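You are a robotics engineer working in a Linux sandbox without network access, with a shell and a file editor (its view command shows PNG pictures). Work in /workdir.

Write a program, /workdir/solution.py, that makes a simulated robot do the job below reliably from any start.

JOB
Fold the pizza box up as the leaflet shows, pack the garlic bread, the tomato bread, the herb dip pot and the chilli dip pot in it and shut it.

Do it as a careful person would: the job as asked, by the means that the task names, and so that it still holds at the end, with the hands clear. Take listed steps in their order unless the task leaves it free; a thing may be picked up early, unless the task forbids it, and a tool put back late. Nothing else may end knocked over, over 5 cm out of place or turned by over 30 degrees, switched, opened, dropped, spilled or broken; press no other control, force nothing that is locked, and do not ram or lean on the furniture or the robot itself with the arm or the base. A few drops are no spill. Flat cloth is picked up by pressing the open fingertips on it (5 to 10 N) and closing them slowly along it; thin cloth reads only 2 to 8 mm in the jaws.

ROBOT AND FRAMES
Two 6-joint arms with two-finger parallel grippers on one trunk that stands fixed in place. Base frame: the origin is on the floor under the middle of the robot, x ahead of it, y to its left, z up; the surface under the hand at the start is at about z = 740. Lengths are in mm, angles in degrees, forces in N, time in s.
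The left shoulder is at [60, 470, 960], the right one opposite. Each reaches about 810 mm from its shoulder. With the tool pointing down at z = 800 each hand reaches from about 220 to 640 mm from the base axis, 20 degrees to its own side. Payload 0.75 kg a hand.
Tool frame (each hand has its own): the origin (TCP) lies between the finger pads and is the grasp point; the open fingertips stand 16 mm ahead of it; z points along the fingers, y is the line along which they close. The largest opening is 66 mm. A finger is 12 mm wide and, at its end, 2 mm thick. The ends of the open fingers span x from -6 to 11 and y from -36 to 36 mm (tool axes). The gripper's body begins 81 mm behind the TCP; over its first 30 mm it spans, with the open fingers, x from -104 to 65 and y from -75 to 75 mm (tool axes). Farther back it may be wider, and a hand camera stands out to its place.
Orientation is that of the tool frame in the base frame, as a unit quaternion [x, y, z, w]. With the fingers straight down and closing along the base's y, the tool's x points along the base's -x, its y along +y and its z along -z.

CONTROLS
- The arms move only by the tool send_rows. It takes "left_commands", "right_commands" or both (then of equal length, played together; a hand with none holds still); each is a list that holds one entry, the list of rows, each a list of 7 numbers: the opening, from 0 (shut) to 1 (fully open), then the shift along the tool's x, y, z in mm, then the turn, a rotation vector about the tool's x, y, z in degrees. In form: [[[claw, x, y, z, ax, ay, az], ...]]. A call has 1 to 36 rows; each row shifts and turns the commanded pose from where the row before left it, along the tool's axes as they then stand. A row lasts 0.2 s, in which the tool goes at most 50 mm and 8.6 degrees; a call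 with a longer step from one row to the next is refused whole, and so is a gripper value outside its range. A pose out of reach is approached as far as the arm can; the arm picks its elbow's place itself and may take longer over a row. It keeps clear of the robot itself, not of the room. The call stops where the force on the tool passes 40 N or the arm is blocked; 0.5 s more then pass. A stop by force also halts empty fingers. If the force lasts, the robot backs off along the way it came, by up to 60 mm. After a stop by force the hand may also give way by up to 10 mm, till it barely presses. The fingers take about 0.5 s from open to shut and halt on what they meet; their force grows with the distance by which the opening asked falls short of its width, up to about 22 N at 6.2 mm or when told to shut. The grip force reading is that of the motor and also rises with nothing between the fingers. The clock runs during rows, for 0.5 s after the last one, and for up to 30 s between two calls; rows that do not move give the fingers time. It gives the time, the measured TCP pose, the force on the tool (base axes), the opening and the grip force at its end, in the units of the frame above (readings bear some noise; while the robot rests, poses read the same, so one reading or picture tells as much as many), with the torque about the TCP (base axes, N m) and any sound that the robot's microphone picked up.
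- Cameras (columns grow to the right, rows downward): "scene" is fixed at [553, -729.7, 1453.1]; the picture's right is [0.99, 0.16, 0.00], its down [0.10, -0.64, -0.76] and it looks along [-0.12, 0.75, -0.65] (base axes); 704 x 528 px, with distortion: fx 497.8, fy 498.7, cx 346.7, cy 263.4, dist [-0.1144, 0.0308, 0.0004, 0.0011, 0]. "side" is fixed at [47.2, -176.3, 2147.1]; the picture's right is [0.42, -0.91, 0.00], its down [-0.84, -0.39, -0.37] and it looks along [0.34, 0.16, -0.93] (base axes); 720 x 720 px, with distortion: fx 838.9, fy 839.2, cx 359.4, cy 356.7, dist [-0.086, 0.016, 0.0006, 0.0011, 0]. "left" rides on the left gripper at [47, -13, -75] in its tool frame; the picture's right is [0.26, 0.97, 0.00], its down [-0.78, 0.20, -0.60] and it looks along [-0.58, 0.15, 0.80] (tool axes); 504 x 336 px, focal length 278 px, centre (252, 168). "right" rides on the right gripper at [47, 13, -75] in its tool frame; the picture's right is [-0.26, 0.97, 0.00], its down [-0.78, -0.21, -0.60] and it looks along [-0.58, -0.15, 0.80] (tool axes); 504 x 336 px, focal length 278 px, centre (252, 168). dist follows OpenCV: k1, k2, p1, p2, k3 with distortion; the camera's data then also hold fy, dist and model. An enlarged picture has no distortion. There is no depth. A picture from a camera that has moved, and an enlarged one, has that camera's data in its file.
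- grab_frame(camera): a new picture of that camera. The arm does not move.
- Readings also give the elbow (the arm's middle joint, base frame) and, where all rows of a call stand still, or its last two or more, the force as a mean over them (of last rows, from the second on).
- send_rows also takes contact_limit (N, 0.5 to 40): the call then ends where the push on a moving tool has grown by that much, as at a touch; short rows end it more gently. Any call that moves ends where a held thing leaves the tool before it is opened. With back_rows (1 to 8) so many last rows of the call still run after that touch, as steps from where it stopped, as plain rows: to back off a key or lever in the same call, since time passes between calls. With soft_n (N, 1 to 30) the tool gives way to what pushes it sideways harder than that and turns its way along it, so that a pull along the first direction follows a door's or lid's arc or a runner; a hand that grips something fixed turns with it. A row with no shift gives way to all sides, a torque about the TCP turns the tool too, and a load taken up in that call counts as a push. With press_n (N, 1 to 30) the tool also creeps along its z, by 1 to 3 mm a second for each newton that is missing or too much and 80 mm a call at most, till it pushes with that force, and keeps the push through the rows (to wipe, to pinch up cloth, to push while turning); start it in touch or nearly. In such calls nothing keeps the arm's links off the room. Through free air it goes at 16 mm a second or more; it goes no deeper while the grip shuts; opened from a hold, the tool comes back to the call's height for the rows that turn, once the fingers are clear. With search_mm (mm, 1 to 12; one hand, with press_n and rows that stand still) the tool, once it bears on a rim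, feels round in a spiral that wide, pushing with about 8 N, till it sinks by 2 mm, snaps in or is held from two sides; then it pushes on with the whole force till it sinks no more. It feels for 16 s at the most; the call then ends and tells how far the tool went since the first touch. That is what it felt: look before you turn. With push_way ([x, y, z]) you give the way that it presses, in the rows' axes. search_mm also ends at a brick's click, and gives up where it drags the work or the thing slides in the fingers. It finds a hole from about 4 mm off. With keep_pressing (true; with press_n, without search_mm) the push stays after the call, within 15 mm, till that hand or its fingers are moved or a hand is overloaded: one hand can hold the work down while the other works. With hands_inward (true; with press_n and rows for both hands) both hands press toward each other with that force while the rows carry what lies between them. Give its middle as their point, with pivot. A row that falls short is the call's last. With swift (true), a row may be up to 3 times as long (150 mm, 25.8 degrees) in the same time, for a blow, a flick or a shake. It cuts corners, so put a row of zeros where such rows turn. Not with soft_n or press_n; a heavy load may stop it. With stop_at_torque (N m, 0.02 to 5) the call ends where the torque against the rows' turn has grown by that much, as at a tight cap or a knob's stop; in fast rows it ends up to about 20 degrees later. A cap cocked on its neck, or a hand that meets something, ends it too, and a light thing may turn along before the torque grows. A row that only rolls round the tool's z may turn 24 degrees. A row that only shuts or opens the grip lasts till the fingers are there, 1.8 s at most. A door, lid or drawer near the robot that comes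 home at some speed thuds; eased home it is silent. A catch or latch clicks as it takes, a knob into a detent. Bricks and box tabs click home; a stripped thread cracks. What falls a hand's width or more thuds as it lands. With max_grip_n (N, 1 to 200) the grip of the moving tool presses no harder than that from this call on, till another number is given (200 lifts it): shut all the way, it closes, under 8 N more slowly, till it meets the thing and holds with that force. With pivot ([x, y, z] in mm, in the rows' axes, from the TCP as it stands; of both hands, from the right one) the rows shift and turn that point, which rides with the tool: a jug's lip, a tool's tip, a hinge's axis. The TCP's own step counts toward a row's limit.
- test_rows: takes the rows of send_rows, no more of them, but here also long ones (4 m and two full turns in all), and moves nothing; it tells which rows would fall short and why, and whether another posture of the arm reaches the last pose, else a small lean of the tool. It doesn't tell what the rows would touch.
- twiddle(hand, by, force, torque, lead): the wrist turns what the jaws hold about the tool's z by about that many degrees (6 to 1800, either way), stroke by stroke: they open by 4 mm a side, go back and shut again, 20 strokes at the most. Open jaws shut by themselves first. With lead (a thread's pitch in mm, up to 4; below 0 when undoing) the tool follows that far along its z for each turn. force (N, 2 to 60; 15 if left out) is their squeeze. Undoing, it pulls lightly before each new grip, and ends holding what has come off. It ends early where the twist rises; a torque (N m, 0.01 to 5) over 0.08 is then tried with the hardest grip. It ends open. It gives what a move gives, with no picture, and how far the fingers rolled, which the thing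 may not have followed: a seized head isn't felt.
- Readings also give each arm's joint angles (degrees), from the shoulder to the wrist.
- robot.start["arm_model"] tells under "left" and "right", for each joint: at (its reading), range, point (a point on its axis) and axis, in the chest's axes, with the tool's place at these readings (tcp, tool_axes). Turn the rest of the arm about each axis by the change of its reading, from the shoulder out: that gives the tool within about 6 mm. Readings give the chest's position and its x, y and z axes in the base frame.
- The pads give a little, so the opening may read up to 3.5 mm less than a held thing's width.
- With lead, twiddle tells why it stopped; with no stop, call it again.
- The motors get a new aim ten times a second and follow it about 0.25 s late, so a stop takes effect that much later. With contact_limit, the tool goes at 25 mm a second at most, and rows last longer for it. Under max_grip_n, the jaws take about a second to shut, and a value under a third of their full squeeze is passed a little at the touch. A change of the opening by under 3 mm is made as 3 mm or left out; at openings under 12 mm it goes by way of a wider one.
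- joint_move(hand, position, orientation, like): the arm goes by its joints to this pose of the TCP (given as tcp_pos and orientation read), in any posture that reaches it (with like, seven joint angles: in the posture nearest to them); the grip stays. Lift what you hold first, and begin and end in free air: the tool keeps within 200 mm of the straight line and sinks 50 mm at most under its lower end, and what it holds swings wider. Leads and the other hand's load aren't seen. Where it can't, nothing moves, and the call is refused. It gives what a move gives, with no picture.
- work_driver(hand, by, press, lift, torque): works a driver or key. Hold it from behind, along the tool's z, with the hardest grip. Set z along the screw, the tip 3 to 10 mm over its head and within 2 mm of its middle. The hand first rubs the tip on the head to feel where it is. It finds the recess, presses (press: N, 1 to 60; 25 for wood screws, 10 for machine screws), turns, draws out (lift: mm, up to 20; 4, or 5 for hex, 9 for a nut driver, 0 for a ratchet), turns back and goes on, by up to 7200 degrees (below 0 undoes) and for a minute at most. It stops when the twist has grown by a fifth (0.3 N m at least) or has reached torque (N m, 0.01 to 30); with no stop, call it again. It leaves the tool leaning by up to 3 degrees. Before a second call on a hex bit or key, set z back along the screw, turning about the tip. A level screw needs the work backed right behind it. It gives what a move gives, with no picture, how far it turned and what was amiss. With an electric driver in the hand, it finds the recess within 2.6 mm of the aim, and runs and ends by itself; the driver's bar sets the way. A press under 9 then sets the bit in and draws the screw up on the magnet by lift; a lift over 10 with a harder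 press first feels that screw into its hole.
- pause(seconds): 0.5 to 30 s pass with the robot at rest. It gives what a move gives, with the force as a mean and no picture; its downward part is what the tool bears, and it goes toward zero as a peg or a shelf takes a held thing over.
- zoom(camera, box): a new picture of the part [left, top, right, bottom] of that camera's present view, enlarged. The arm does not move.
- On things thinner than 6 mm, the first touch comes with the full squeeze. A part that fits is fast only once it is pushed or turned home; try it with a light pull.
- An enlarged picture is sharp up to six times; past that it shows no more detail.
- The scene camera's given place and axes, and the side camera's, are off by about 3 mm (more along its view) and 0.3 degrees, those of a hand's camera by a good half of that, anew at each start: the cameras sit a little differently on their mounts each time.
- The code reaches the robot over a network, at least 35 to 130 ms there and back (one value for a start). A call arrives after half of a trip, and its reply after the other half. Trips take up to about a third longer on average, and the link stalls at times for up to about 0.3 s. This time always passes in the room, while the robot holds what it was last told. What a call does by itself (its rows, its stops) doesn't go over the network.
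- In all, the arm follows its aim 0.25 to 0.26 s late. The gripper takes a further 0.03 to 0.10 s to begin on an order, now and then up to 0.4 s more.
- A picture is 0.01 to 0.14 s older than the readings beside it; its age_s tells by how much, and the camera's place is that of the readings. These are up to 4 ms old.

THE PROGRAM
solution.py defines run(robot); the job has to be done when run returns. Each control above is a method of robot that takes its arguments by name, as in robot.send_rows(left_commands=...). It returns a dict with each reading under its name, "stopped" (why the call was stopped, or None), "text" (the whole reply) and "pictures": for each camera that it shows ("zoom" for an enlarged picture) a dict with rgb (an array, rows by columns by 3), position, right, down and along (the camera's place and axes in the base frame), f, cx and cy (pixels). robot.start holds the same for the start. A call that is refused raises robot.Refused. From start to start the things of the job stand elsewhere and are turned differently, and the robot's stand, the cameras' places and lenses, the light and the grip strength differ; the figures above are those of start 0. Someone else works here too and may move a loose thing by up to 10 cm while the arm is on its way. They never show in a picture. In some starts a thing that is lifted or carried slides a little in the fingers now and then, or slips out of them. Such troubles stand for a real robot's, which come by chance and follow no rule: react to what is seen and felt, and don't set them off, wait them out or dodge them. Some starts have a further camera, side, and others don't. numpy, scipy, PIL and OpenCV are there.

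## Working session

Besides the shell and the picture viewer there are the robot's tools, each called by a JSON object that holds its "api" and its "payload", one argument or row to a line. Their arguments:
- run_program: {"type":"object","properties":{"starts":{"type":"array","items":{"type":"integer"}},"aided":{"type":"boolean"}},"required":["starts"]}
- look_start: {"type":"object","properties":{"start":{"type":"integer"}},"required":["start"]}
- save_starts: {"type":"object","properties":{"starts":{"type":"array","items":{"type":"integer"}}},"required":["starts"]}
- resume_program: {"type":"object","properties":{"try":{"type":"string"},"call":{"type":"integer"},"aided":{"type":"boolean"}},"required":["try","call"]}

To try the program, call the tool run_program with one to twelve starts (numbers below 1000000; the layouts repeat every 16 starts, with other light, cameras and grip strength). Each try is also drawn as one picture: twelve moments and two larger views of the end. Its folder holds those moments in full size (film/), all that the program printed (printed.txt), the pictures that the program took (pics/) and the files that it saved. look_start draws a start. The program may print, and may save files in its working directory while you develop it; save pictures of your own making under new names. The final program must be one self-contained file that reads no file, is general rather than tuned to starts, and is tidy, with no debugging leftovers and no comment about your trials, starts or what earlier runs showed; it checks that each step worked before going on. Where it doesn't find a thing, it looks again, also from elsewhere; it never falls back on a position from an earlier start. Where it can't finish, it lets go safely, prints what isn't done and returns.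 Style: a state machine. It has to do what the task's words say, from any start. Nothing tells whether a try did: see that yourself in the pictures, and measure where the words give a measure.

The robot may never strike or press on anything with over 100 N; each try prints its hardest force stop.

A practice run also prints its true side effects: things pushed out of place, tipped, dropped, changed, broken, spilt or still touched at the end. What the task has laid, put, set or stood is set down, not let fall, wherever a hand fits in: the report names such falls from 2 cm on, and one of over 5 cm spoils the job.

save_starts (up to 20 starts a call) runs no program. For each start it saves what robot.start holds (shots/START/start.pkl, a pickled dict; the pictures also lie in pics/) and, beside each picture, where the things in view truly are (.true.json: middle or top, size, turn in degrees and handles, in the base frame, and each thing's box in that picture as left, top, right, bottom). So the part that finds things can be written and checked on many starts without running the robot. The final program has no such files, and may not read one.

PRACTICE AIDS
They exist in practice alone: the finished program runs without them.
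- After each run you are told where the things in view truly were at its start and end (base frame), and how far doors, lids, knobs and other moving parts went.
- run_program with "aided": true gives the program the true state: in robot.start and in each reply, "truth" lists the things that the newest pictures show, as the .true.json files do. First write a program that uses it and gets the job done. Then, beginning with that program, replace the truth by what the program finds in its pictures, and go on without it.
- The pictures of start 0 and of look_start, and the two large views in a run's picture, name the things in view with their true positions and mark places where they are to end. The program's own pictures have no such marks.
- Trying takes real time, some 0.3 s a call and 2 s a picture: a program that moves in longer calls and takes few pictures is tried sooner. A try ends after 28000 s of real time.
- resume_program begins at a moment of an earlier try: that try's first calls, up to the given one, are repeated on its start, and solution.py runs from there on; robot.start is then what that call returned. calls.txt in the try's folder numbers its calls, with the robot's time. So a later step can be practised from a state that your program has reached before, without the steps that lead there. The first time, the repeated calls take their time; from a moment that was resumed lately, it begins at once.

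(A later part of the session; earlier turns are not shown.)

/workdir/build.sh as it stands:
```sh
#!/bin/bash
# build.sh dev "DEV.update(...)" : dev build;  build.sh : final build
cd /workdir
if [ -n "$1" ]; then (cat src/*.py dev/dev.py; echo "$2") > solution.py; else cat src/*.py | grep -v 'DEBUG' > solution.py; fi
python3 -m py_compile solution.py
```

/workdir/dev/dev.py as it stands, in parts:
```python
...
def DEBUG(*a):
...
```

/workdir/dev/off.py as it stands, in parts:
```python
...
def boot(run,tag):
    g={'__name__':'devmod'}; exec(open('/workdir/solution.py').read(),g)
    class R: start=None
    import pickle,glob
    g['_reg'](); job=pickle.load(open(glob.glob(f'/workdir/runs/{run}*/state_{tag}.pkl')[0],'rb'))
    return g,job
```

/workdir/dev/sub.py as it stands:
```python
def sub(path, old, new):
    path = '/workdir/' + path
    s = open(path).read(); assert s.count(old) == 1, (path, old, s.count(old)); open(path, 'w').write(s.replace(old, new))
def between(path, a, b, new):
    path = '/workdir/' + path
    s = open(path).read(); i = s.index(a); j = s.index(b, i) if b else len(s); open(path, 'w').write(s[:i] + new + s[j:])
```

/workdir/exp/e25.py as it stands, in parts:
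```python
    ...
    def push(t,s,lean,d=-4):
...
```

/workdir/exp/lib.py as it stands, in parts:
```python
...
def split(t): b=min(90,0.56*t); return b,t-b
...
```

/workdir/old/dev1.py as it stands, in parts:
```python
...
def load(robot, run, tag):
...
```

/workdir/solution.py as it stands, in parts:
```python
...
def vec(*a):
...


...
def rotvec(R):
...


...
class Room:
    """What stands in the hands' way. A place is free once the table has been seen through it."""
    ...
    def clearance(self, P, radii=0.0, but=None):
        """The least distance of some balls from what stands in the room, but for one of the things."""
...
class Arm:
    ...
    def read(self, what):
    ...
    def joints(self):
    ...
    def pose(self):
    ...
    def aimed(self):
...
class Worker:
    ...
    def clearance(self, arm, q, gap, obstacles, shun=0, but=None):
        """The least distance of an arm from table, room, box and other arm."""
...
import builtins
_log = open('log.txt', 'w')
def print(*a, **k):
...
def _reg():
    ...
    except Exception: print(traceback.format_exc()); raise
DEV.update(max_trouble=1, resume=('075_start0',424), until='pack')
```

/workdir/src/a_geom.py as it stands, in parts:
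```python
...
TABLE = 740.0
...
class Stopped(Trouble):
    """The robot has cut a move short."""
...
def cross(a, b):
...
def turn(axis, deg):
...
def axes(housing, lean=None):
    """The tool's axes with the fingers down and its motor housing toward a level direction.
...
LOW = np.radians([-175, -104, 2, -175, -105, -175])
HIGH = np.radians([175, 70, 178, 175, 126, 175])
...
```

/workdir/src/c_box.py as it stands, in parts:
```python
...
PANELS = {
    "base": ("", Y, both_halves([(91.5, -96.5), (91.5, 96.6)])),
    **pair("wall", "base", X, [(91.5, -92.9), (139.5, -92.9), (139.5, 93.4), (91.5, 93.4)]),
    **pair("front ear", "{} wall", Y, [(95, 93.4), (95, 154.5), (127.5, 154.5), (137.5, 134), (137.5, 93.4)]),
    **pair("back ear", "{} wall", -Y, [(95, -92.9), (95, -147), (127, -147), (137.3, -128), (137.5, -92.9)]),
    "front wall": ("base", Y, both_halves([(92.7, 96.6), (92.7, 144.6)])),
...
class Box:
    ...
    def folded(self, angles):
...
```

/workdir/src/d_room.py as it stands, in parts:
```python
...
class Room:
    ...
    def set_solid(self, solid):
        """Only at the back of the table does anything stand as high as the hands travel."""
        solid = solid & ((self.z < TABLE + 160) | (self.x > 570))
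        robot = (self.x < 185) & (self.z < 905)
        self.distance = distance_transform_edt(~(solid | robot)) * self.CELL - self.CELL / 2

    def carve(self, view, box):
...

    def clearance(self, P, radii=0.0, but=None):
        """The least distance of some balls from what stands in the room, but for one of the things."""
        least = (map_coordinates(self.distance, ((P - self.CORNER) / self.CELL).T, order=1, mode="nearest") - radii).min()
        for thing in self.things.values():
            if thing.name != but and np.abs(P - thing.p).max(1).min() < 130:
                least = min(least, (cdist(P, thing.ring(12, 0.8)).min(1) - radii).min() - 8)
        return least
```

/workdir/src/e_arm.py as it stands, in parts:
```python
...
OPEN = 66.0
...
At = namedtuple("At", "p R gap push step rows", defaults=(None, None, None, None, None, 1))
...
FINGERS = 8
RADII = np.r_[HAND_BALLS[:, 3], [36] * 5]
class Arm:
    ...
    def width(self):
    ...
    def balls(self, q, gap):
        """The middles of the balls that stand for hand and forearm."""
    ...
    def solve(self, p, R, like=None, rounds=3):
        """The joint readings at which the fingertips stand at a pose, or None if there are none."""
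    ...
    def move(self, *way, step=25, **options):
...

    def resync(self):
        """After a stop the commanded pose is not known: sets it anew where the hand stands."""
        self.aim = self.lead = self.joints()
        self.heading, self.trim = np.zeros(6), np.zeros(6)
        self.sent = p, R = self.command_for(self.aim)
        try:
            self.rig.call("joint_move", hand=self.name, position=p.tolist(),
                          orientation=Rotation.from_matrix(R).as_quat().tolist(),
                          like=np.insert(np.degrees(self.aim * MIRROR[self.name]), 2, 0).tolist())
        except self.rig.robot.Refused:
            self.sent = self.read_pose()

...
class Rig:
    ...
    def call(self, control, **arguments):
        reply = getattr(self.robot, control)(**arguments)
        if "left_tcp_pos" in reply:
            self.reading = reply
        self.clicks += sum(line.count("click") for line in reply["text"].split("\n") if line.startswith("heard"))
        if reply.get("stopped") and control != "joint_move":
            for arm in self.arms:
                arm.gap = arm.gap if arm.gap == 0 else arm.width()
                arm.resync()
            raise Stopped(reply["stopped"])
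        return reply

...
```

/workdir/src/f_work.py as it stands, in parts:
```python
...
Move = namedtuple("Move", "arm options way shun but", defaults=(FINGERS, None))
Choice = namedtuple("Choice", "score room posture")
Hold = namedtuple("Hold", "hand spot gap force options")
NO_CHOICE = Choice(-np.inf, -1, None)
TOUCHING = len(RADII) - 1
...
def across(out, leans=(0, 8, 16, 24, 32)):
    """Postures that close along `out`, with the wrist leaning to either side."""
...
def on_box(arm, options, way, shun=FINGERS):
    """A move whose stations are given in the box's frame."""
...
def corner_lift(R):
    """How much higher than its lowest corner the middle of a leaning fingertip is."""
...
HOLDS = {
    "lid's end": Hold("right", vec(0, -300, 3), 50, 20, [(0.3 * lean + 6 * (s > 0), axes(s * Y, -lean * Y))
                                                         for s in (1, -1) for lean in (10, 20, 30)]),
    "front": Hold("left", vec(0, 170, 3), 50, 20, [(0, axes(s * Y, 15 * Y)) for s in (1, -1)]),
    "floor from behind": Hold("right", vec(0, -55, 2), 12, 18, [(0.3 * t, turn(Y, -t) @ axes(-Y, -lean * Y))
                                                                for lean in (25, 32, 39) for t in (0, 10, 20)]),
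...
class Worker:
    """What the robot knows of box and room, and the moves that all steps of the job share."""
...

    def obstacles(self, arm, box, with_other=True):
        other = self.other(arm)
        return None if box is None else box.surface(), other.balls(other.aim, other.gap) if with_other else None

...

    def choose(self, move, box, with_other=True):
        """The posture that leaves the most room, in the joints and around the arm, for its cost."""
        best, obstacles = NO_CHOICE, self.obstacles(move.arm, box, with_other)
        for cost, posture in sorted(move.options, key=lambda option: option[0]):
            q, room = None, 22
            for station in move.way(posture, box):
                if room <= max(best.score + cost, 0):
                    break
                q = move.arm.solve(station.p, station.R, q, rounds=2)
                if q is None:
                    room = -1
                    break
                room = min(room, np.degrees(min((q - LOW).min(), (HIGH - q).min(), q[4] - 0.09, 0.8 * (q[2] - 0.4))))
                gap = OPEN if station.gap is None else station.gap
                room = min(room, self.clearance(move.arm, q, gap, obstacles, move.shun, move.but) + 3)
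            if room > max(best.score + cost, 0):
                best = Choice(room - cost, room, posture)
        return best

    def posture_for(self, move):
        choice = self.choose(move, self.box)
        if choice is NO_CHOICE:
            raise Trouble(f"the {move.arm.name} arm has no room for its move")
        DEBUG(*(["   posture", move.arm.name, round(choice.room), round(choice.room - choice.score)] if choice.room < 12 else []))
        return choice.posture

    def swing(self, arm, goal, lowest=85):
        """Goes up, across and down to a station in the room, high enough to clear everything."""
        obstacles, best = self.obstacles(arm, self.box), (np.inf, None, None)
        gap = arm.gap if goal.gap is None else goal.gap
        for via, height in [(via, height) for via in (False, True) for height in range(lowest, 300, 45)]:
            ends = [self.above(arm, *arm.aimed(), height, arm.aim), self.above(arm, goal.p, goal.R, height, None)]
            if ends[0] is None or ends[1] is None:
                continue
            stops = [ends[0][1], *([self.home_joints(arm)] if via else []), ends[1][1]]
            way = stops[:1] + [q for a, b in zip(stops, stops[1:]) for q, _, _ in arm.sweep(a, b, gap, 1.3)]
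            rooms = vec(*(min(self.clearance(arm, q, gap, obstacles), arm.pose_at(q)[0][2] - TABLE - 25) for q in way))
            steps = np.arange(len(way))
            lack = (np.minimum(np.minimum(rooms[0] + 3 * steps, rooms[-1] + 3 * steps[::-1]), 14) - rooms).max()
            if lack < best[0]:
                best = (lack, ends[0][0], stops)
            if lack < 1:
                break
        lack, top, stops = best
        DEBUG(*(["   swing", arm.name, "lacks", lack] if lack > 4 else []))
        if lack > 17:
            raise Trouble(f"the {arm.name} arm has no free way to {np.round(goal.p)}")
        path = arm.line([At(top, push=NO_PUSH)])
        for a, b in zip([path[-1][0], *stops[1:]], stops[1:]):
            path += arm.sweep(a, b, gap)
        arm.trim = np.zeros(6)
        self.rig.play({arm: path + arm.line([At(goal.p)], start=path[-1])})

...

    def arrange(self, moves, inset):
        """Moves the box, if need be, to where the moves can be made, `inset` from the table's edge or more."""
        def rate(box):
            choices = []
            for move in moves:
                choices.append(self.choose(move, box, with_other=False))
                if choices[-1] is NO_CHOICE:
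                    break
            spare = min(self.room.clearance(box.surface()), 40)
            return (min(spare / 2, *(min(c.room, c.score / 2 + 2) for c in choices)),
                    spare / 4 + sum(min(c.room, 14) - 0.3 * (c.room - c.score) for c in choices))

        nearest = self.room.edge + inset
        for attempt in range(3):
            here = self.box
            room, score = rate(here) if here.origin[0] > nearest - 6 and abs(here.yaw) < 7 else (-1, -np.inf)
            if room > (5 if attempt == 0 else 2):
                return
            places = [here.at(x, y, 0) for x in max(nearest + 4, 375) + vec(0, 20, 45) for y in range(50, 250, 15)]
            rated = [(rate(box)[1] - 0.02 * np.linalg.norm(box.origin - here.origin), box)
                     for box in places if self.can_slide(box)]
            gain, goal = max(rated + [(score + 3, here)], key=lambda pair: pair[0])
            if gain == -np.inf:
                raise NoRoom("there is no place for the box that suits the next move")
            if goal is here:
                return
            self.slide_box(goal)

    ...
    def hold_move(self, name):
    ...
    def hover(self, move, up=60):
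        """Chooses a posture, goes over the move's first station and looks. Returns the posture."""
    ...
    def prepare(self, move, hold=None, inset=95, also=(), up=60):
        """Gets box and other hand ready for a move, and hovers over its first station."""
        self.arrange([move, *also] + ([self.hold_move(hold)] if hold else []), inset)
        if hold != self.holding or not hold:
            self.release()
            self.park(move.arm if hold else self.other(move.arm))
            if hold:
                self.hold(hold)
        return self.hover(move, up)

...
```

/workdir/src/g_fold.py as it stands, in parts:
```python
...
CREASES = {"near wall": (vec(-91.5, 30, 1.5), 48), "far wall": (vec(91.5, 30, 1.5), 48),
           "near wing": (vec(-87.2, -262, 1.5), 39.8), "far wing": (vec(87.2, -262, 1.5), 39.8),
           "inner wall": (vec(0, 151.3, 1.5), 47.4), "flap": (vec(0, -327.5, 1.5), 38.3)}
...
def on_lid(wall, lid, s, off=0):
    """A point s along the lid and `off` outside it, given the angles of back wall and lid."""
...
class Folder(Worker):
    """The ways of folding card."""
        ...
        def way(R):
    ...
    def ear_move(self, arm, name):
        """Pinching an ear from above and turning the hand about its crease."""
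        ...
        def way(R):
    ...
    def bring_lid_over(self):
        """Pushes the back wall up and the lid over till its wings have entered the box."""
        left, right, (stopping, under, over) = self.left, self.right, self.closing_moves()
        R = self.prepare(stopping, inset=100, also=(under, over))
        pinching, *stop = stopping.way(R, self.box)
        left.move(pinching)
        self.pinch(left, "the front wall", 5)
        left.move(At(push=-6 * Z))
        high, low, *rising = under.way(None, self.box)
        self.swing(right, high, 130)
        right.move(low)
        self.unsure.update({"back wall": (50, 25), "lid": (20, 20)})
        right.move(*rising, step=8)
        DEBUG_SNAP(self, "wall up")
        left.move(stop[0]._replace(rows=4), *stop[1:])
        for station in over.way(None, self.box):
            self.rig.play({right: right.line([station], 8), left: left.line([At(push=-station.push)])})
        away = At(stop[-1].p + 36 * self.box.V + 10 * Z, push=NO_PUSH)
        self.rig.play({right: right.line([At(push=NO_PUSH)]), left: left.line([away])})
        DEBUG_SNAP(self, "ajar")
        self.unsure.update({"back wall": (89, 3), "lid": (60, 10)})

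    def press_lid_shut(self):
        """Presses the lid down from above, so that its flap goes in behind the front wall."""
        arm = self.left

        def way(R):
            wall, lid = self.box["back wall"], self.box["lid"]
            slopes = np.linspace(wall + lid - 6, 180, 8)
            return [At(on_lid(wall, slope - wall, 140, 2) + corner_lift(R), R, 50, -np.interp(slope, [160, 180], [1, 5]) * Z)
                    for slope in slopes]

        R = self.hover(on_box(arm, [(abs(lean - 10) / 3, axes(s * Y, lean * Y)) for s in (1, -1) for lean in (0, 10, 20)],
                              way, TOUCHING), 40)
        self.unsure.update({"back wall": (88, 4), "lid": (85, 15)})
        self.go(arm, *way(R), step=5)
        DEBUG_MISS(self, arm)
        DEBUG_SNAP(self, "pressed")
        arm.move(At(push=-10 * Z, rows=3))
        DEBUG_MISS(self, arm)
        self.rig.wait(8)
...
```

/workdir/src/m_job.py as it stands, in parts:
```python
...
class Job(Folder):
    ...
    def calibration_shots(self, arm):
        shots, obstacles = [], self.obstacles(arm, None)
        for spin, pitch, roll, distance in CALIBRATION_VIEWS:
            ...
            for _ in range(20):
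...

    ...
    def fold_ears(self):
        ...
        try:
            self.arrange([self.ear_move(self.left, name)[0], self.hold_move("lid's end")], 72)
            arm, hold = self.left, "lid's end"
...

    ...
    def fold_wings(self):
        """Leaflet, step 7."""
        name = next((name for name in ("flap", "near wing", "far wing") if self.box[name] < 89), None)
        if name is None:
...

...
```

View /workdir/runs/083_start0/film.png

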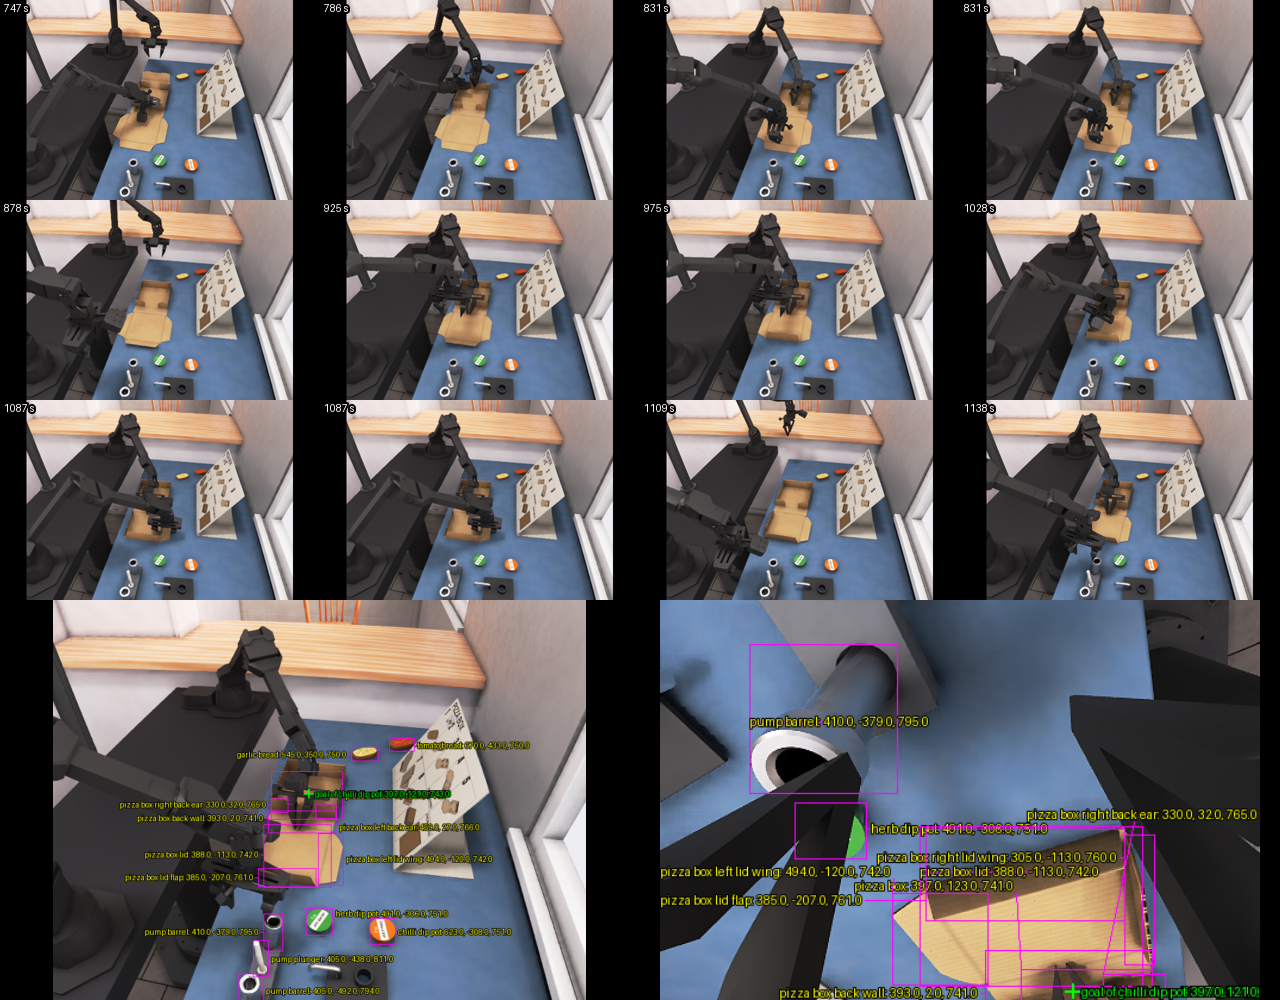

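```bash
cd /workdir && cat dev/dry.py; cat > /tmp/q.py <<'E'
import sys; sys.argv=['x']
exec(open('/workdir/solution.py').read().split("DEV.update(max")[0].replace("open('log.txt', 'w')","open('/tmp/log.txt','w')"))
print=builtins.print
_reg()
job,state,_=pickle.load(open('/workdir/runs/083_start0/state_512.pkl','rb'))
r=Room(); job.room.x,job.room.y,job.room.z=r.x,r.y,r.z
for z in range(780,900,10): print(z, [round(job.room.clearance(vec(405,y,z)[None])) for y in (-330,-345,-360,-382,-400,-440,-492)])
h=(job.room.distance<0).sum(2)
print(h[22:50, 10:42])
E
python3 /tmp/q.py
```

```text
"""dry run of the planning from a saved state: dry.py run call [until]"""
import sys, os, glob, time
os.makedirs('/tmp/dry', exist_ok=True); os.chdir('/tmp/dry')
__name__ = 'devmod'
for f in sorted(glob.glob('/workdir/src/*.py')) + ['/workdir/dev/dev.py']: exec(compile(open(f).read(), f, 'exec'))
def print(*a, **k): builtins.print(*a)
DEV.update(resume=(sys.argv[1], int(sys.argv[2])), until=(sys.argv[3:] or [None])[0], max_trouble=0)
class Robot:
    class Refused(Exception): pass
    start = dict(time_s=0)
def call(self, control, **kw):
    self.n += 1
    if control == 'send_rows':
        for k, v in kw.items():
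            if k.endswith('commands'):
                rows = np.array(v[0]); assert len(rows) <= 36 and np.linalg.norm(rows[:, 1:4], axis=1).max() <= 50 and np.linalg.norm(rows[:, 4:], axis=1).max() <= 8.6
        self.reading['time_s'] += 0.2 * len(rows) + 0.5
    return dict(stopped=None, text='')
Rig.call = call
Arm.joints = lambda self: self.aim
def width(self):
    st = [f.name for f in traceback.extract_stack()]
    return self.gap if self.gap > 0 else 45 if 'pack' in st and 'slide_box' not in st else 50 if 'pry' in st else 8
Arm.width = width
Arm.read = lambda self, what: np.zeros(3)
def look(self, arm, leeway=4):
    self.rig.n += 1; self.box = self.box.folded({k: v[0] for k, v in self.unsure.items()}); self.unsure = {}
Worker.look = look
Job.find_thing = lambda self, *a: True
_tabs = Folder.press_tabs_home
Folder.press_tabs_home = lambda self: _tabs(self) or True
DEBUG_TELL = DEBUG_SNAP = DEBUG_MISS = DEBUG_W = lambda *a: None
def DEBUG_STATE(job, state):
    print(f"== {state} @{job.rig.n} t={job.rig.reading['time_s']:.0f} cpu={time.time() - DEV['t0']:.0f}", job.box.state[:3])
    if state == DEV['until']: raise _Halt
if os.environ.get('EXTRA'): exec(open(os.environ['EXTRA']).read())
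run(Robot())
780 [25, 10, -5, -3, 10, -5, -4]
790 [25, 10, -5, 5, 10, -5, 0]
800 [25, 10, -5, 5, 7, -5, 0]
810 [25, 10, -5, 6, 0, -5, 0]
820 [25, 10, -5, 6, 0, -5, 0]
830 [27, 13, 5, -1, -5, -5, -4]
840 [31, 20, 15, -1, -5, -5, -4]
850 [37, 28, 15, -5, 0, -5, -3]
860 [45, 30, 15, -3, 7, -5, 1]
870 [46, 31, 17, 6, 16, -5, -3]
880 [49, 35, 23, 15, 23, 0, 1]
890 [53, 41, 31, 25, 31, 7, 1]
[[ 0  0  0  0  0  0  0  0  0  0  0  0  0  0  0  0  0  0  0  0  0  0  0  0  0  0  0  0  0  0  0  0]
 [ 0  0  0  0  0  0  0  0  0  0  0  0  0  0  0  0  0  0  0  0  0  0  0  0  0  0  0  0  0  0  0  0]
 [ 0  0  0  0  0  0  0  0  0  0  0  0  0  0  0  0  0  0  0  0  0  0  0  0  0  0  0  0  0  0  0  0]
 [ 0  0  0  0  0  0  0  0  0  0  0  0  0  0  0  0  0  0  0  0  0  0  0  0  0  0  0  0  0  0  0  0]
 [ 0  0  0  0  0  0  0  0  0  0  0  0  0  0  0  0  0  0  0  0  0  0  0  0  0  0  0  0  0  0  0  0]
 [ 0  0  0  0  0  0  0  0  0  0  0  0  0  0  0  0  0  0  0  0  0  0  0  0  0  0  0  0  0  0  0  0]
 [ 0  0  0  0  0  0  0  0  0  7  6  4  8  8  7  6  4  4  0  0  0  0  0  0  0  0  0  0  0  0  0  0]
 [ 2  3  3  4  0  0  0  6 10  9  8 12  8  7  8  8  8  8  0  0  9  8  9  7  9  0  0  0  0  0  0  0]
 [11 16 16 16  0  0  0 14  8 12  4 10 13 12 12 11 15 14  0  0  7  8  9  7  9  0  0  0  0  0  0  0]
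 [16 16 16 16  0  0  0 12 16 16 11 15 11 13 13 13 14 10  0  0  3  6  7  7  9  0  0  0  0  0  0  0]
 [13 14 13 13  0  0  0 16 16 13 16 12 16 13 10  7  7  7  0  0  1  3  6  7  6  0  0  0  0  0  0  0]
 [16 16 13 11  0  0  0 13 14  9 10  6  9  5  4  4  5  6  0  0  2  4  4  2  3  0  0  0  0  0  0  0]
 [13 13 11  9  0  0  0  9  9  6  4  0  1  0  0  0  0  0  0  0  0  0  0  0  0  0  0  0  0  0  0  0]
 [11 11  9  7  0  0  0  5  5  1  1  0  0  0  0  0  0  0  0  0  0  0  0  0  0  0  0  0  0  0  0  0]
 [ 9  9  7  5  0  0  0  3  1  0  0  0  0  0  0  0  0  0  0  0  0  0  0  0  0  0  0  0  0  0  0  0]
 [ 7  7  5  3  0  0  0  1  0  0  0  0  0  0  0  0  0  0  0  0  0  0  0  0  0  0  0  0  0  0  0  0]
 [ 5  5  3  1  0  0  0  0  0  0  0  0  0  0  0  0  0  0  0  0  0  0  0  0  0  0  0  0  0  0  0  0]
 [ 3  3  1  0  0  0  0  0  0  0  0  0  0  0  0  0  0  0  0  0  0  0  0  0  0  0  0  0  0  0  0  0]
 [ 1  1  0  0  0  0  0  0  0  0  0  0  0  0  0  0  0  0  0  0  0  0  0  0  0  0  0  0  0  0  0  0]
 [ 0  0  0  0  0  0  0  0  0  0  0  0  0  0  0  0  0  0  0  0  0  0  0  0  0  0  0  0  0  0  0  0]
 [16 16 16 16 13 13 16 16 16 14  0  0  0  0  0  0  0  0  0  0  0  0  0  0  0  0  0  0  0  0  0  0]
 [16 16 16 14 16 16 16 16 16 15 14  0  0  0  0  8 11 14 12 10  7  6  4  0  0  0  0  0  0  0  0  0]
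 [15 16 16 16 16 16 16 16 16 16 16  0  0  0  3  7 11 12 12  9  7  6  4  0  0  0  0  0  0  0  0  0]
 [16 16 16 16 16 16 16 14 16 15 15  0  0  0  3  7 10 10 10  6  5  6  4  0  0  0  0  0  0  0  0  0]
 [16 16 16 16 16 15 15 13 14 13 13  0  0  0  3  5  7  5  5  6  5  6  5  0  0  0  0  0  0  0  0  0]
 [16 16 16 16 14 13 13 15 15 16 16  0  0  0  2  3  4  4  4  5  5  6  5  3  0  0  0  0  0  0  0  0]
 [42 42 39 39 34 31 28 32 30 28 26  0  0  0  2  2  3  3  4  3  5  6  5  3  0  0  0  0  0  0  0  0]
 [41 41 37 40 39 38 36 34 32 30 27  0  0  0  2  2  3  3  3  3  5  6  5  3  0  0  0  0  0  0  0  0]]
```

```bash
cd /workdir && cat > /tmp/q.py <<'E'
import sys
exec(open('/workdir/solution.py').read().split("DEV.update(max")[0].replace("open('log.txt', 'w')","open('/tmp/log.txt','w')"))
print=builtins.print
_reg()
for n in (470,480,496,512):
    job,state,_=pickle.load(open(f'/workdir/runs/083_start0/state_{n}.pkl','rb'))
    for a in job.rig.arms:
        print(n,a.name,a.pose()[0]-a.aimed()[0], rotvec(a.pose()[1]@a.aimed()[1].T), np.degrees(a.joints()))
print(job.rig.reading['text'])
E
python3 /tmp/q.py; ls runs/083_start0; grep -n "" runs/083_start0/printed.txt | head
```

```text
470 left [ 1.3 -2.1  2.1] [ 0.2 -0.1  0.1] [-50.   50.7  76.1 -41.6  32.1  70.2]
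470 right [ 1.  -0.5  0.7] [ 0.  -0.1  0.1] [ 36.2   8.6  99.7   4.1  70.2 -57.5]
480 left [ 1.2 -2.1  2.1] [ 0.2 -0.1  0.1] [-50.   50.7  76.2 -41.6  32.1  70.2]
480 right [-0.3  1.6  0. ] [ 0.2  0.  -0. ] [ 36.4   8.7  99.5   4.4  70.1 -57.2]
496 left [-1.8 -3.6  2.1] [ 0.2  0.2 -0.3] [-50.2  50.7  76.1 -41.8  32.4  70.3]
496 right [ -22.4   -7.3 -108.9] [-0.5  3.4  1.4] [ 36.2  16.4 112.3   6.1  52.9 -59.6]
512 left [ 0.7 -0.5  1.6] [ 0.2  0.3 -0.1] [ -8.7 -20.  118.7   1.3  81.1 -11.1]
512 right [ -13.4   -0.3 -102.6] [-0.6  2.9  1.9] [  3.9 -13.2 133.6   3.9  60.9  -1. ]
time_s: 1124.7
left_tcp_pos: [308.7, 436.7, 1017.5]
left_orientation: [-0.019, 1.0, 0.011, 0.004]
left_contact_force: [2.8, -0.5, 0.5]
left_wrist_torque: [0.04, 0.06, -0.04]
left_gripper_width: 65.8
left_finger_force: 0.1
left_joint angles: [8.7, -20.0, 0.0, 118.6, -1.3, 81.2, 11.1]
left_elbow: [14.0, 477.1, 1262.1]
right_tcp_pos: [302.8, -441.4, 914.8]
right_orientation: [-0.026, 0.999, 0.029, -0.012]
right_contact_force: [3.5, -0.4, 0.0]
right_wrist_torque: [0.04, 0.09, 0.04]
right_gripper_width: 65.8
right_finger_force: 0.1
right_joint angles: [3.9, -13.2, 0.0, 133.5, 3.9, 60.9, -1.0]
right_elbow: [50.1, -471.2, 1266.0]
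right joints allow a turn about the tool's z of: [170.0, -170.0]
chest position: [-0.1, 0.1, 960.2]
chest axes: [[1.0, 0.0, 0.0], [0.0, 1.0, 0.0], [0.0, 0.0, 1.0]]
stops so far: 1, the hardest at 40 N
calls.txt
film
film.png
log.txt
look_0426.pkl
look_0434.pkl
look_0436.pkl
look_0444.pkl
look_0446.pkl
look_0459.pkl
look_0461.pkl
look_0470.pkl
look_0472.pkl
look_0480.pkl
look_0482.pkl
look_0496.pkl
look_0512.pkl
pics
printed.txt
solution.py
state_424.pkl
state_434.pkl
state_444.pkl
state_459.pkl
state_470.pkl
state_480.pkl
state_496.pkl
state_512.pkl
1:While folding wings and flap: the right arm has no room for its move
2:While folding wings and flap: stopped in row 15 (right hand): the force on the tool passed its limit at 54 N (the readings are from after the stop); the commanded pose is now the measured one
3:HALT
```

```bash
cd /workdir && cat > dev/why.py <<'E'
# EXTRA for dry.py: prints what limits each chosen posture
_pf = Worker.posture_for
def limits(self, move, posture, box, with_other=True):
    arm = move.arm; q = None; worst = {}
    surface, others = self.obstacles(arm, box, with_other)
    for st in move.way(posture, box):
        q = arm.solve(st.p, st.R, q, rounds=2)
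        if q is None: return 'unreachable'
        b = arm.balls(q, OPEN if st.gap is None else st.gap)
        d = dict(low=np.degrees((q - LOW).min()), high=np.degrees((HIGH - q).min()), q5=np.degrees(q[4] - 0.09), elbow=np.degrees(0.8 * (q[2] - 0.4)),
                 room=self.room.clearance(b, RADII, move.but) + 3, table=(b[:, 2] - RADII - TABLE)[FINGERS:].min() + 3,
                 box=(cdist(b[move.shun:], surface).min(1) - RADII[move.shun:]).min() + 3)
        if others is not None: d['other'] = (cdist(b, others) - RADII - RADII[:, None]).min() + 3
        for k, v in d.items(): worst[k] = min(worst.get(k, 99), v)
    return ' '.join(f'{k} {v:.0f}' for k, v in worst.items() if v < 15)
def posture_for(self, move):
    try: p = _pf(self, move)
    except Trouble:
        c = self.choose(move, self.box, False)
        print('   NO ROOM; without other:', c is not NO_CHOICE and limits(self, move, c.posture, self.box)); raise
    s = limits(self, move, p, self.box)
    if s: print('     limits', traceback.extract_stack()[-3].name, traceback.extract_stack()[-4].name, s)
    return p
Worker.posture_for = posture_for
E
EXTRA=/workdir/dev/why.py python3 dev/dry.py 083_start0 424 2>&1 | cut -c1-200 | tail -70
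```

```text
== fold_wings @424 t=0 cpu=0 [390.7 126.4   0.2]
== fold_wings @434 t=18 cpu=0 [390.7 126.4   0.2]
== fold_wings @444 t=34 cpu=0 [390.7 126.4   0.2]
== fold_wings @461 t=59 cpu=0 [390.7 126.4   0.2]
== fold_wings @471 t=82 cpu=0 [390.7 126.4   0.2]
== fold_wings @481 t=103 cpu=0 [390.7 126.4   0.2]
   posture right 2 10
     limits prepare pry q5 11 box 13 other 2
== fold_wings @498 t=120 cpu=0 [390.7 126.4   0.2]
   posture right 4 0
     limits prepare bend high 4
== fold_wings @508 t=143 cpu=0 [390.7 126.4   0.2]
== fold_wings @518 t=164 cpu=1 [390.7 126.4   0.2]
   pinch the wing 8
== fold_wings @536 t=203 cpu=1 [390.7 126.4   0.2]
== pack @540 t=210 cpu=1 [390.7 126.4   0.2]
== pack @554 t=235 cpu=1 [390.7 126.4   0.2]
     limits run run high 13
== pack @567 t=261 cpu=2 [390.7 126.4   0.2]
slide [390.7 126.4   0.2] to [375.  65.   0.]
   pinch the front wall 8
     limits run run high 15
== pack @592 t=310 cpu=4 [375.  65.   0.]
== pack @605 t=331 cpu=4 [375.  65.   0.]
== shut @605 t=331 cpu=4 [375.  65.   0.]
slide [375.  65.   0.] to [375. 200.   0.]
   pinch the front wall 8
   pinch the front wall 8
   NO ROOM; without other: other -59
While shutting the lid: the left arm has no room for its move
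   at posture_for < posture_for < hover < press_lid_shut < shut
HALT
```

```bash
cd /workdir && cat exp/e35.py; echo ------; cat exp/e36.py; echo -----; cat exp/e37.py
```

```text
def run(robot):
    job=load(robot,'057','packed'); rig=job.rig; L,Rt=job.left,job.right
    f=Fr(*look(rig,job.origin,150,'side')); log=lambda: lidlog(rig,f)
    RL=choose(L,across(f.V,(0,)),lambda R:[(f.P(0,93,27),R),(f.P(0,200,80),turn(f.U,-65)@R)])
    L.swing_to(f.P(0,93,80),RL,28); L.move(At(f.P(0,93,27))); L.grip(0,max_grip_n=200); g=Fr(vec(400,190,TABLE),f.B); L.move(At(g.P(0,93,27)),step=10); L.move(At(push=-6*Z)); f=g; print(log()); f=Fr(*true_frame(rig))
    plan=[(15,0,165,66,0,0),(28,4,165,68,0,0),(45,10,150,70,0,0),(58,15,115,72,20,0),(68,17,80,72,50,1),(78,18,60,72,66,3),(90,18,57,72,66,5)]
    R0=axes(f.U)
    s=vblock(f,R0,*plan[0]); Rt.swing_to(s.p+f.D(0,-60,110),turn(f.U,45)@R0,0); Rt.move(At(s.p+f.D(0,-55,50),turn(f.U,55)@R0)); Rt.move(At(s.p+f.D(0,-50,8),s.R))
    Rt.move(*[vblock(f,R0,*x) for x in plan],step=8); print(log())
    def stop(lean,gap,v=98.5,z=30,F=0):
        R=turn(f.U,-lean)@RL; y=R[:,1]*np.sign(R[:,1]@f.D(0,-cos(lean),sin(lean)))
        return At(f.P(0,v,z)+y*gap/2,R,gap,push=-F*f.V)
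    L.move(stop(0,26,z=32,F=3)._replace(rows=4),stop(20,40,z=34,F=5),stop(40,50,z=36,F=5),stop(60,40,z=36,F=5),stop(60,28,z=36,F=5)); print('stop',log())
    for x in ((90,38,54,62,66,6),(90,55,52,50,66,6),(90,66,54,42,66,3)):
        s=vblock(f,R0,*x); rig.play({Rt:Rt.line([s],8),L:L.line([stop(60,28,z=36,F=x[-1])])}); print(x,(Rt.pose()[0]-s.p)@f.B,log())
    rig.play({Rt:Rt.line([At(push=NO_PUSH)]),L:L.line([stop(60,28,v=135,z=40),stop(60,0,v=135,z=60)])}); print('free',log())
    job.f,job.RL,job.R0=f,RL,R0; save(job,'ajar')
    def tuck(l,fl,F,r=26):
        ps=90+l+fl; return stop(60,0,*(lidpt(90,l,183)+r*vec(-cos(ps),sin(ps))+2.5*vec(-sin(ps),-cos(ps))),F=F)
    L.move(stop(60,0,v=125,z=100),tuck(66,56,0),step=10); print('at',log())
    for l,fl,F in ((70,75,3),(73,90,5),(76,102,7),(80,100,7)):
        s=tuck(l,fl,F); rig.play({Rt:Rt.line([vblock(f,R0,90,l,54,38,66,F)._replace(rows=4)]),L:L.line([s._replace(rows=4)])}); print(l,fl,(L.pose()[0]-s.p)@f.B,log())
    save(job,'tucked')
------
def run(robot):
    job=load(robot,'059','ajar'); rig=job.rig; L,Rt=job.left,job.right
    f,R0,RL=job.f,job.R0,job.RL; log=lambda: lidlog(rig,f); print(log()); g=Fr(*true_frame(rig))
    def ridge(l,fl,F=0,N=0,s=148,r=24):
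        ps=90+l+fl; U=lidpt(90,l,s,-2); W=lidpt(90,l,183)+r*vec(-cos(ps),sin(ps))+2*vec(-sin(ps),-cos(ps)); d=W-U
        return At(g.P(0,*((U+W)/2)),turn(f.U,math.degrees(math.atan2(d[1],d[0])))@RL,np.linalg.norm(d),push=-F*f.V-N*Z,rows=3)
    def top(l,lean,N=0,s=148):
        return At(g.P(0,*(lidpt(90,l,s,-2)+33*vec(cos(lean),-sin(lean)))),turn(f.U,-lean)@RL,66,push=-N*Z,rows=3)
    L.move(At(g.P(0,150,150),turn(f.U,-30)@RL,66),At(g.P(0,65,185),RL),ridge(58,55)._replace(gap=62),step=15); print('at',log())
    for l,fl,F,N in ((70,60,0,2),(71,80,4,3),(72,100,7,4),(74,110,9,5),(80,108,8,4)):
        s=ridge(l,fl,F,N); rig.play({Rt:Rt.line([At(push=F*f.V,rows=3)]),L:L.line([s])}); print(l,fl,(L.pose()[0]-s.p)@f.B,L.read('gripper_width'),log())
    rig.play({Rt:Rt.line([At(push=2*f.V,rows=3)]),L:L.line([top(80,10,3)])}); print('let',log())
    for l,N in ((85,4),(90,6),(90,12)):
        s=top(l,10,N); L.move(s); print(l,(L.pose()[0]-s.p)@f.B,log())
    rig.call('pause',seconds=8); print('held',log())
    Rt.move(At(Rt.pose_at(Rt.aim)[0]+f.D(0,-40,40),push=NO_PUSH)); print('right off',log())
    L.move(top(88,10),top(80,10),top(70,10),top(55,10)); print('left off',log())
    job.home(L,Rt); rig.call('pause',seconds=10); print(log())
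    look(rig,f.P(0,0,30),130,'scene')
-----
def run(robot):
    job=load(robot,'059','ajar'); rig=job.rig; L,Rt=job.left,job.right
    L.resync(); Rt.resync()
    f=job.f; log=lambda: lidlog(rig,f); print(log()); f=Fr(*true_frame(rig))
    R=choose(L,across(f.U),lambda R:[(f.P(0,65,50),R)])
    L.swing_to(f.P(0,65,100),R,50)
    for z,N in ((60,0),(52,3),(51,8),(51,14)):
        L.move(At(f.P(0,65,z),push=-N*Z),step=5); print(z,N,(L.pose()[0]-f.O)@f.B,log())
    rig.call('pause',seconds=8); leave(L); print(log()); job.home(L); rig.call('pause',seconds=30); print(log())
    print([(k,t['centre'],t.get('now')) for k,t in rig.tr.items() if 'pizza' in k])
    look(rig,f.P(0,0,30),130,'scene')
```

```bash
cd /workdir && cp -r src backup/src_083 && python3 - <<'E'
exec(open('dev/sub.py').read())
sub('src/e_arm.py', '''        if reply.get("stopped") and control != "joint_move":
            for arm in self.arms:
                arm.gap = arm.gap if arm.gap == 0 else arm.width()
                arm.resync()
            raise Stopped(reply["stopped"])
''', '''        cut_short = reply.get("stopped") or ("out of reach" in reply["text"] and "a pose was out of reach")
        if cut_short and control != "joint_move":
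            for arm in self.arms:
                arm.gap = arm.gap if arm.gap == 0 else arm.width()
                arm.resync()
            raise Stopped(cut_short)
''')
sub('src/e_arm.py', '''    def resync(self):
''', '''    def is_astray(self):
        """Whether a free hand stands somewhere else than it was sent."""
        (p, R), (aim, aimed_axes) = self.pose(), self.aimed()
        return np.linalg.norm(p - aim) > 15 or np.linalg.norm(rotvec(R @ aimed_axes.T)) > 3.5

    def resync(self):
''')
sub('src/d_room.py', '''        self.distance = distance_transform_edt(~(solid | robot)) * self.CELL - self.CELL / 2
''', '''        outside, inside = (distance_transform_edt(part) * self.CELL for part in (~(solid | robot), solid | robot))
        self.distance = np.where(outside > 0, outside - self.CELL / 2, self.CELL / 2 - inside)
''')
W='src/f_work.py'
sub(W, '''Choice = namedtuple("Choice", "score room posture")''', '''Choice = namedtuple("Choice", "score room posture balls")''')
sub(W, '''Choice(-np.inf, -1, None)''', '''Choice(-np.inf, -1, None, None)''')
between(W, '''    def obstacles(self''', '''    def clearance''', '''    def other_balls(self, arm):
        other = self.other(arm)
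        return other.balls(other.aim, other.gap)

''')
sub(W, '''    def choose(self, move, box, with_other=True):''', '''    def choose(self, move, box, others):''')
sub(W, '''NO_CHOICE, self.obstacles(move.arm, box, with_other)''', '''NO_CHOICE, (box.surface(), others)''')
sub(W, '''Choice(room - cost, room, posture)''', '''Choice(room - cost, room, posture, move.arm.balls(q, gap))''')
sub(W, '''        choice = self.choose(move, self.box)
''', '''        choice = self.choose(move, self.box, self.other_balls(move.arm))
''')
sub(W, '''        obstacles, best = self.obstacles(arm, self.box), (np.inf, None, None)
''', '''        if not arm.push.any() and arm.is_astray():
            DEBUG("   astray", arm.name, arm.pose()[0] - arm.aimed()[0])
            arm.resync()
        obstacles, best = (self.box and self.box.surface(), self.other_balls(arm)), (np.inf, None, None)
''')
between(W, '''    def arrange(self''', '''        nearest =''', '''    def arrange(self, moves, inset, hold=None):
        """Moves the box, if need be, to where the moves can be made, `inset` from the table's edge or more."""
        def rate(box):
            choices = [self.choose(self.hold_move(hold), box, None)] if hold else []
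            for move in moves:
                if not any(choice is NO_CHOICE for choice in choices):
                    beside = hold and move.arm.name != HOLDS[hold].hand
                    choices.append(self.choose(move, box, choices[0].balls if beside else None))
            spare = min(self.room.clearance(box.surface()), 40)
            return (min(spare / 2, *(min(c.room, c.score / 2 + 2) for c in choices)),
                    spare / 4 + sum(min(c.room, 14) - 0.3 * (c.room - c.score) for c in choices))

''')
sub(W, '''        self.arrange([move, *also] + ([self.hold_move(hold)] if hold else []), inset)''', '''        self.arrange([move, *also], inset, hold)''')
sub('src/m_job.py', '''self.arrange([self.ear_move(self.left, name)[0], self.hold_move("lid's end")], 72)''', '''self.arrange([self.ear_move(self.left, name)[0]], 72, "lid's end")''')
sub('src/m_job.py', '''self.obstacles(arm, None)''', '''(None, self.other_balls(arm))''')
sub('src/m_job.py', '''("flap", "near wing", "far wing")''', '''("far wing", "near wing", "flap")''')
sub('src/g_fold.py', '''            return [At(on_lid(wall, slope - wall, 140, 2) + corner_lift(R), R, 50, -np.interp(slope, [160, 180], [1, 5]) * Z)
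                    for slope in slopes]

        R = self.hover(on_box(arm, [(abs(lean - 10) / 3, axes(s * Y, lean * Y)) for s in (1, -1) for lean in (0, 10, 20)],
                              way, TOUCHING), 40)
''', '''            return [At(on_lid(wall, slope - wall, 150, 2) + corner_lift(R), R, 0, -np.interp(slope, [160, 180], [1, 5]) * Z)
                    for slope in slopes]

        options = [(cost + abs(lean - 15) / 3, turn(X, -lean) @ R) for cost, R in across(Y, (0, 8)) for lean in (5, 15, 25)]
        R = self.hover(on_box(arm, options, way, TOUCHING), 40)
''')
sub('dev/why.py', 'self.obstacles(arm, box, with_other)', 'box.surface(), self.other_balls(arm)')
sub('dev/why.py', 'self.box, False)', 'self.box, None)')
E
grep -n "self.obstacles\|with_other" src/*.py; grep -n "__len__\|__getitem__" src/*.py; EXTRA=/workdir/dev/why.py python3 dev/dry.py 083_start0 424 2>&1 | cut -c1-200 | tail -70
```

```text
src/c_box.py:75:    def __getitem__(self, name):
== fold_wings @424 t=0 cpu=0 [390.7 126.4   0.2]
   posture right 2 10
     limits prepare pry q5 11 other 2
== fold_wings @441 t=17 cpu=1 [390.7 126.4   0.2]
slide [390.7 126.4   0.2] to [420. 140.   0.]
   pinch the front wall 8
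   posture right 11 0
     limits prepare bend high 11
== fold_wings @464 t=63 cpu=2 [420. 140.   0.]
== fold_wings @474 t=84 cpu=2 [420. 140.   0.]
     limits prepare pry high 13
== fold_wings @491 t=109 cpu=2 [420. 140.   0.]
== fold_wings @501 t=131 cpu=2 [420. 140.   0.]
== fold_wings @511 t=153 cpu=2 [420. 140.   0.]
== fold_wings @521 t=170 cpu=2 [420. 140.   0.]
== fold_wings @531 t=186 cpu=2 [420. 140.   0.]
   pinch the wing 8
== fold_wings @549 t=224 cpu=2 [420. 140.   0.]
== pack @553 t=231 cpu=2 [420. 140.   0.]
== pack @567 t=256 cpu=2 [420. 140.   0.]
     limits run run high 13
== pack @580 t=282 cpu=3 [420. 140.   0.]
slide [420. 140.   0.] to [375.  65.   0.]
   pinch the front wall 8
     limits run run high 15
== pack @605 t=332 cpu=5 [375.  65.   0.]
== pack @618 t=353 cpu=5 [375.  65.   0.]
== shut @618 t=353 cpu=5 [375.  65.   0.]
slide [375.  65.   0.] to [375. 200.   0.]
   pinch the front wall 8
   pinch the front wall 8
   NO ROOM; without other: other -61
While shutting the lid: the left arm has no room for its move
   at posture_for < posture_for < hover < press_lid_shut < shut
HALT
```

```bash
cd /workdir && python3 - <<'E'
exec(open('dev/sub.py').read())
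sub('src/g_fold.py', '''        self.unsure.update({"back wall": (89, 3), "lid": (60, 10)})
''', '''        self.box = self.box.folded({"back wall": 89, "lid": 62})
        self.unsure.update({"back wall": (89, 3), "lid": (62, 10)})
''')
sub('src/f_work.py', '''        if hold != self.holding or not hold:
''', '''        if hold != self.holding or not hold or self.choose(move, self.box, self.other_balls(move.arm)).room < 8:
''')
E
cat > /tmp/ex.py <<'E'
exec(open('/workdir/dev/why.py').read())
_pry=Folder.pry
def pry(self, arm, name, hold=None):
    if name=='far wing':
        (crease, length), out = CREASES[name], PANELS[name][1]
        def lever(R, roll, width):
            T = turn(cross(out, Z), roll)
            return At(crease + (length - 61.5) * out + 1.5 * Z + corner_lift(R) + T @ out * width / 2, T @ R)
        m=on_box(arm, across(out), lambda R: [lever(R, -2.6, OPEN), lever(R, 22, 58), lever(R, 44, 40)])
        for c,R in m.options: print(round(c), R[:,0].round(1), R[:,2].round(2), limits(self,m,R,self.box))
        print(self.left.aimed()[1])
    _pry(self,arm,name,hold)
Folder.pry=pry
E
EXTRA=/tmp/ex.py python3 dev/dry.py 083_start0 424 2>&1 | cut -c1-200 | tail -70
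```

```text
== fold_wings @424 t=0 cpu=0 [390.7 126.4   0.2]
19 [ 0.   0.8 -0.5] [ 0.  -0.5 -0.8] unreachable
14 [ 0.   0.9 -0.4] [ 0.  -0.4 -0.9] unreachable
10 [ 0.   1.  -0.3] [ 0.  -0.3 -1. ] unreachable
5 [ 0.   1.  -0.1] [ 0.  -0.1 -1. ] unreachable
0 [0. 1. 0.] [ 0.  0. -1.] unreachable
5 [0.  1.  0.1] [ 0.   0.1 -1. ] unreachable
10 [0.  1.  0.3] [ 0.   0.3 -1. ] unreachable
14 [0.  0.9 0.4] [ 0.   0.4 -0.9] low 14 q5 6
19 [0.  0.8 0.5] [ 0.   0.5 -0.8] unreachable
19 [ 0.  -0.8  0.5] [ 0.  -0.5 -0.8] unreachable
14 [ 0.  -0.9  0.4] [ 0.  -0.4 -0.9] unreachable
10 [ 0.  -1.   0.3] [ 0.  -0.3 -1. ] high 6 other -15
5 [ 0.  -1.   0.1] [ 0.  -0.1 -1. ] high 12 other -6
0 [ 0. -1.  0.] [ 0.  0. -1.] other -4
5 [ 0.  -1.  -0.1] [ 0.   0.1 -1. ] other -8
10 [ 0.  -1.  -0.3] [ 0.   0.3 -1. ] q5 11 other 2
14 [ 0.  -0.9 -0.4] [ 0.   0.4 -0.9] unreachable
19 [ 0.  -0.8 -0.5] [ 0.   0.5 -0.8] unreachable
[[ 0.   1.  -0. ]
 [ 0.8 -0.  -0.6]
 [-0.6  0.  -0.8]]
   posture right 5 10
     limits prepare pry q5 11 other 5
== fold_wings @445 t=27 cpu=1 [390.7 126.4   0.2]
slide [390.7 126.4   0.2] to [420. 140.   0.]
   pinch the front wall 8
   posture right 11 0
     limits prepare bend high 11
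== fold_wings @468 t=73 cpu=2 [420. 140.   0.]
== fold_wings @478 t=94 cpu=2 [420. 140.   0.]
     limits prepare pry high 13
== fold_wings @495 t=119 cpu=2 [420. 140.   0.]
== fold_wings @505 t=142 cpu=2 [420. 140.   0.]
== fold_wings @515 t=163 cpu=2 [420. 140.   0.]
== fold_wings @525 t=181 cpu=2 [420. 140.   0.]
== fold_wings @535 t=197 cpu=2 [420. 140.   0.]
   pinch the wing 8
== fold_wings @553 t=235 cpu=2 [420. 140.   0.]
== pack @557 t=242 cpu=2 [420. 140.   0.]
== pack @571 t=267 cpu=2 [420. 140.   0.]
     limits run run high 13
== pack @584 t=292 cpu=3 [420. 140.   0.]
slide [420. 140.   0.] to [375.  65.   0.]
   pinch the front wall 8
     limits run run high 15
== pack @609 t=343 cpu=5 [375.  65.   0.]
== pack @622 t=363 cpu=5 [375.  65.   0.]
== shut @622 t=363 cpu=5 [375.  65.   0.]
slide [375.  65.   0.] to [375. 200.   0.]
   pinch the front wall 8
   pinch the front wall 8
== shut @658 t=438 cpu=6 [375. 200.   0.]
== shut @667 t=454 cpu=6 [375. 200.   0.]
== shut @676 t=471 cpu=6 [375. 200.   0.]
== shut @685 t=487 cpu=6 [375. 200.   0.]
== shut @694 t=504 cpu=6 [375. 200.   0.]
Not done: shutting the lid, the last check
```

```bash
cd /workdir && python3 - <<'E'
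exec(open('dev/sub.py').read())
sub('src/g_fold.py', '''"near wing": (vec(-87.2, -262, 1.5), 39.8), "far wing": (vec(87.2, -262, 1.5), 39.8),''', '''"near wing": (vec(-87.2, -282, 1.5), 39.8), "far wing": (vec(87.2, -282, 1.5), 39.8),''')
sub('src/g_fold.py', '''        self.unsure.update({"back wall": (88, 4), "lid": (85, 15)})''', '''        self.unsure.update({"back wall": (88, 4), "lid": (88, 15)})''')
E
EXTRA=dev/why.py; EXTRA=/workdir/dev/why.py python3 dev/dry.py 083_start0 424 2>&1 | cut -c1-200 | tail -70;  ./build.sh dev "DEV.update(max_trouble=1, resume=('075_start0',424))" && echo built
```

```text
== fold_wings @424 t=0 cpu=0 [390.7 126.4   0.2]
   posture right 9 5
     limits prepare pry other 9
== fold_wings @445 t=27 cpu=1 [390.7 126.4   0.2]
slide [390.7 126.4   0.2] to [420. 155.   0.]
   pinch the front wall 8
   posture right 11 0
     limits prepare bend high 11
== fold_wings @468 t=73 cpu=1 [420. 155.   0.]
== fold_wings @478 t=95 cpu=2 [420. 155.   0.]
     limits prepare pry high 13
== fold_wings @495 t=120 cpu=2 [420. 155.   0.]
== fold_wings @505 t=142 cpu=2 [420. 155.   0.]
== fold_wings @515 t=163 cpu=2 [420. 155.   0.]
== fold_wings @525 t=181 cpu=2 [420. 155.   0.]
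== fold_wings @535 t=197 cpu=2 [420. 155.   0.]
   pinch the wing 8
== fold_wings @553 t=235 cpu=2 [420. 155.   0.]
== pack @557 t=242 cpu=2 [420. 155.   0.]
== pack @571 t=267 cpu=2 [420. 155.   0.]
     limits run run high 13
== pack @584 t=292 cpu=3 [420. 155.   0.]
slide [420. 155.   0.] to [375.  65.   0.]
   pinch the front wall 8
     limits run run high 15
== pack @609 t=343 cpu=5 [375.  65.   0.]
== pack @622 t=364 cpu=5 [375.  65.   0.]
== shut @622 t=364 cpu=5 [375.  65.   0.]
slide [375.  65.   0.] to [375. 200.   0.]
   pinch the front wall 8
   pinch the front wall 8
== check @658 t=438 cpu=5 [375. 200.   0.]
The box is folded, packed and shut.
built
```

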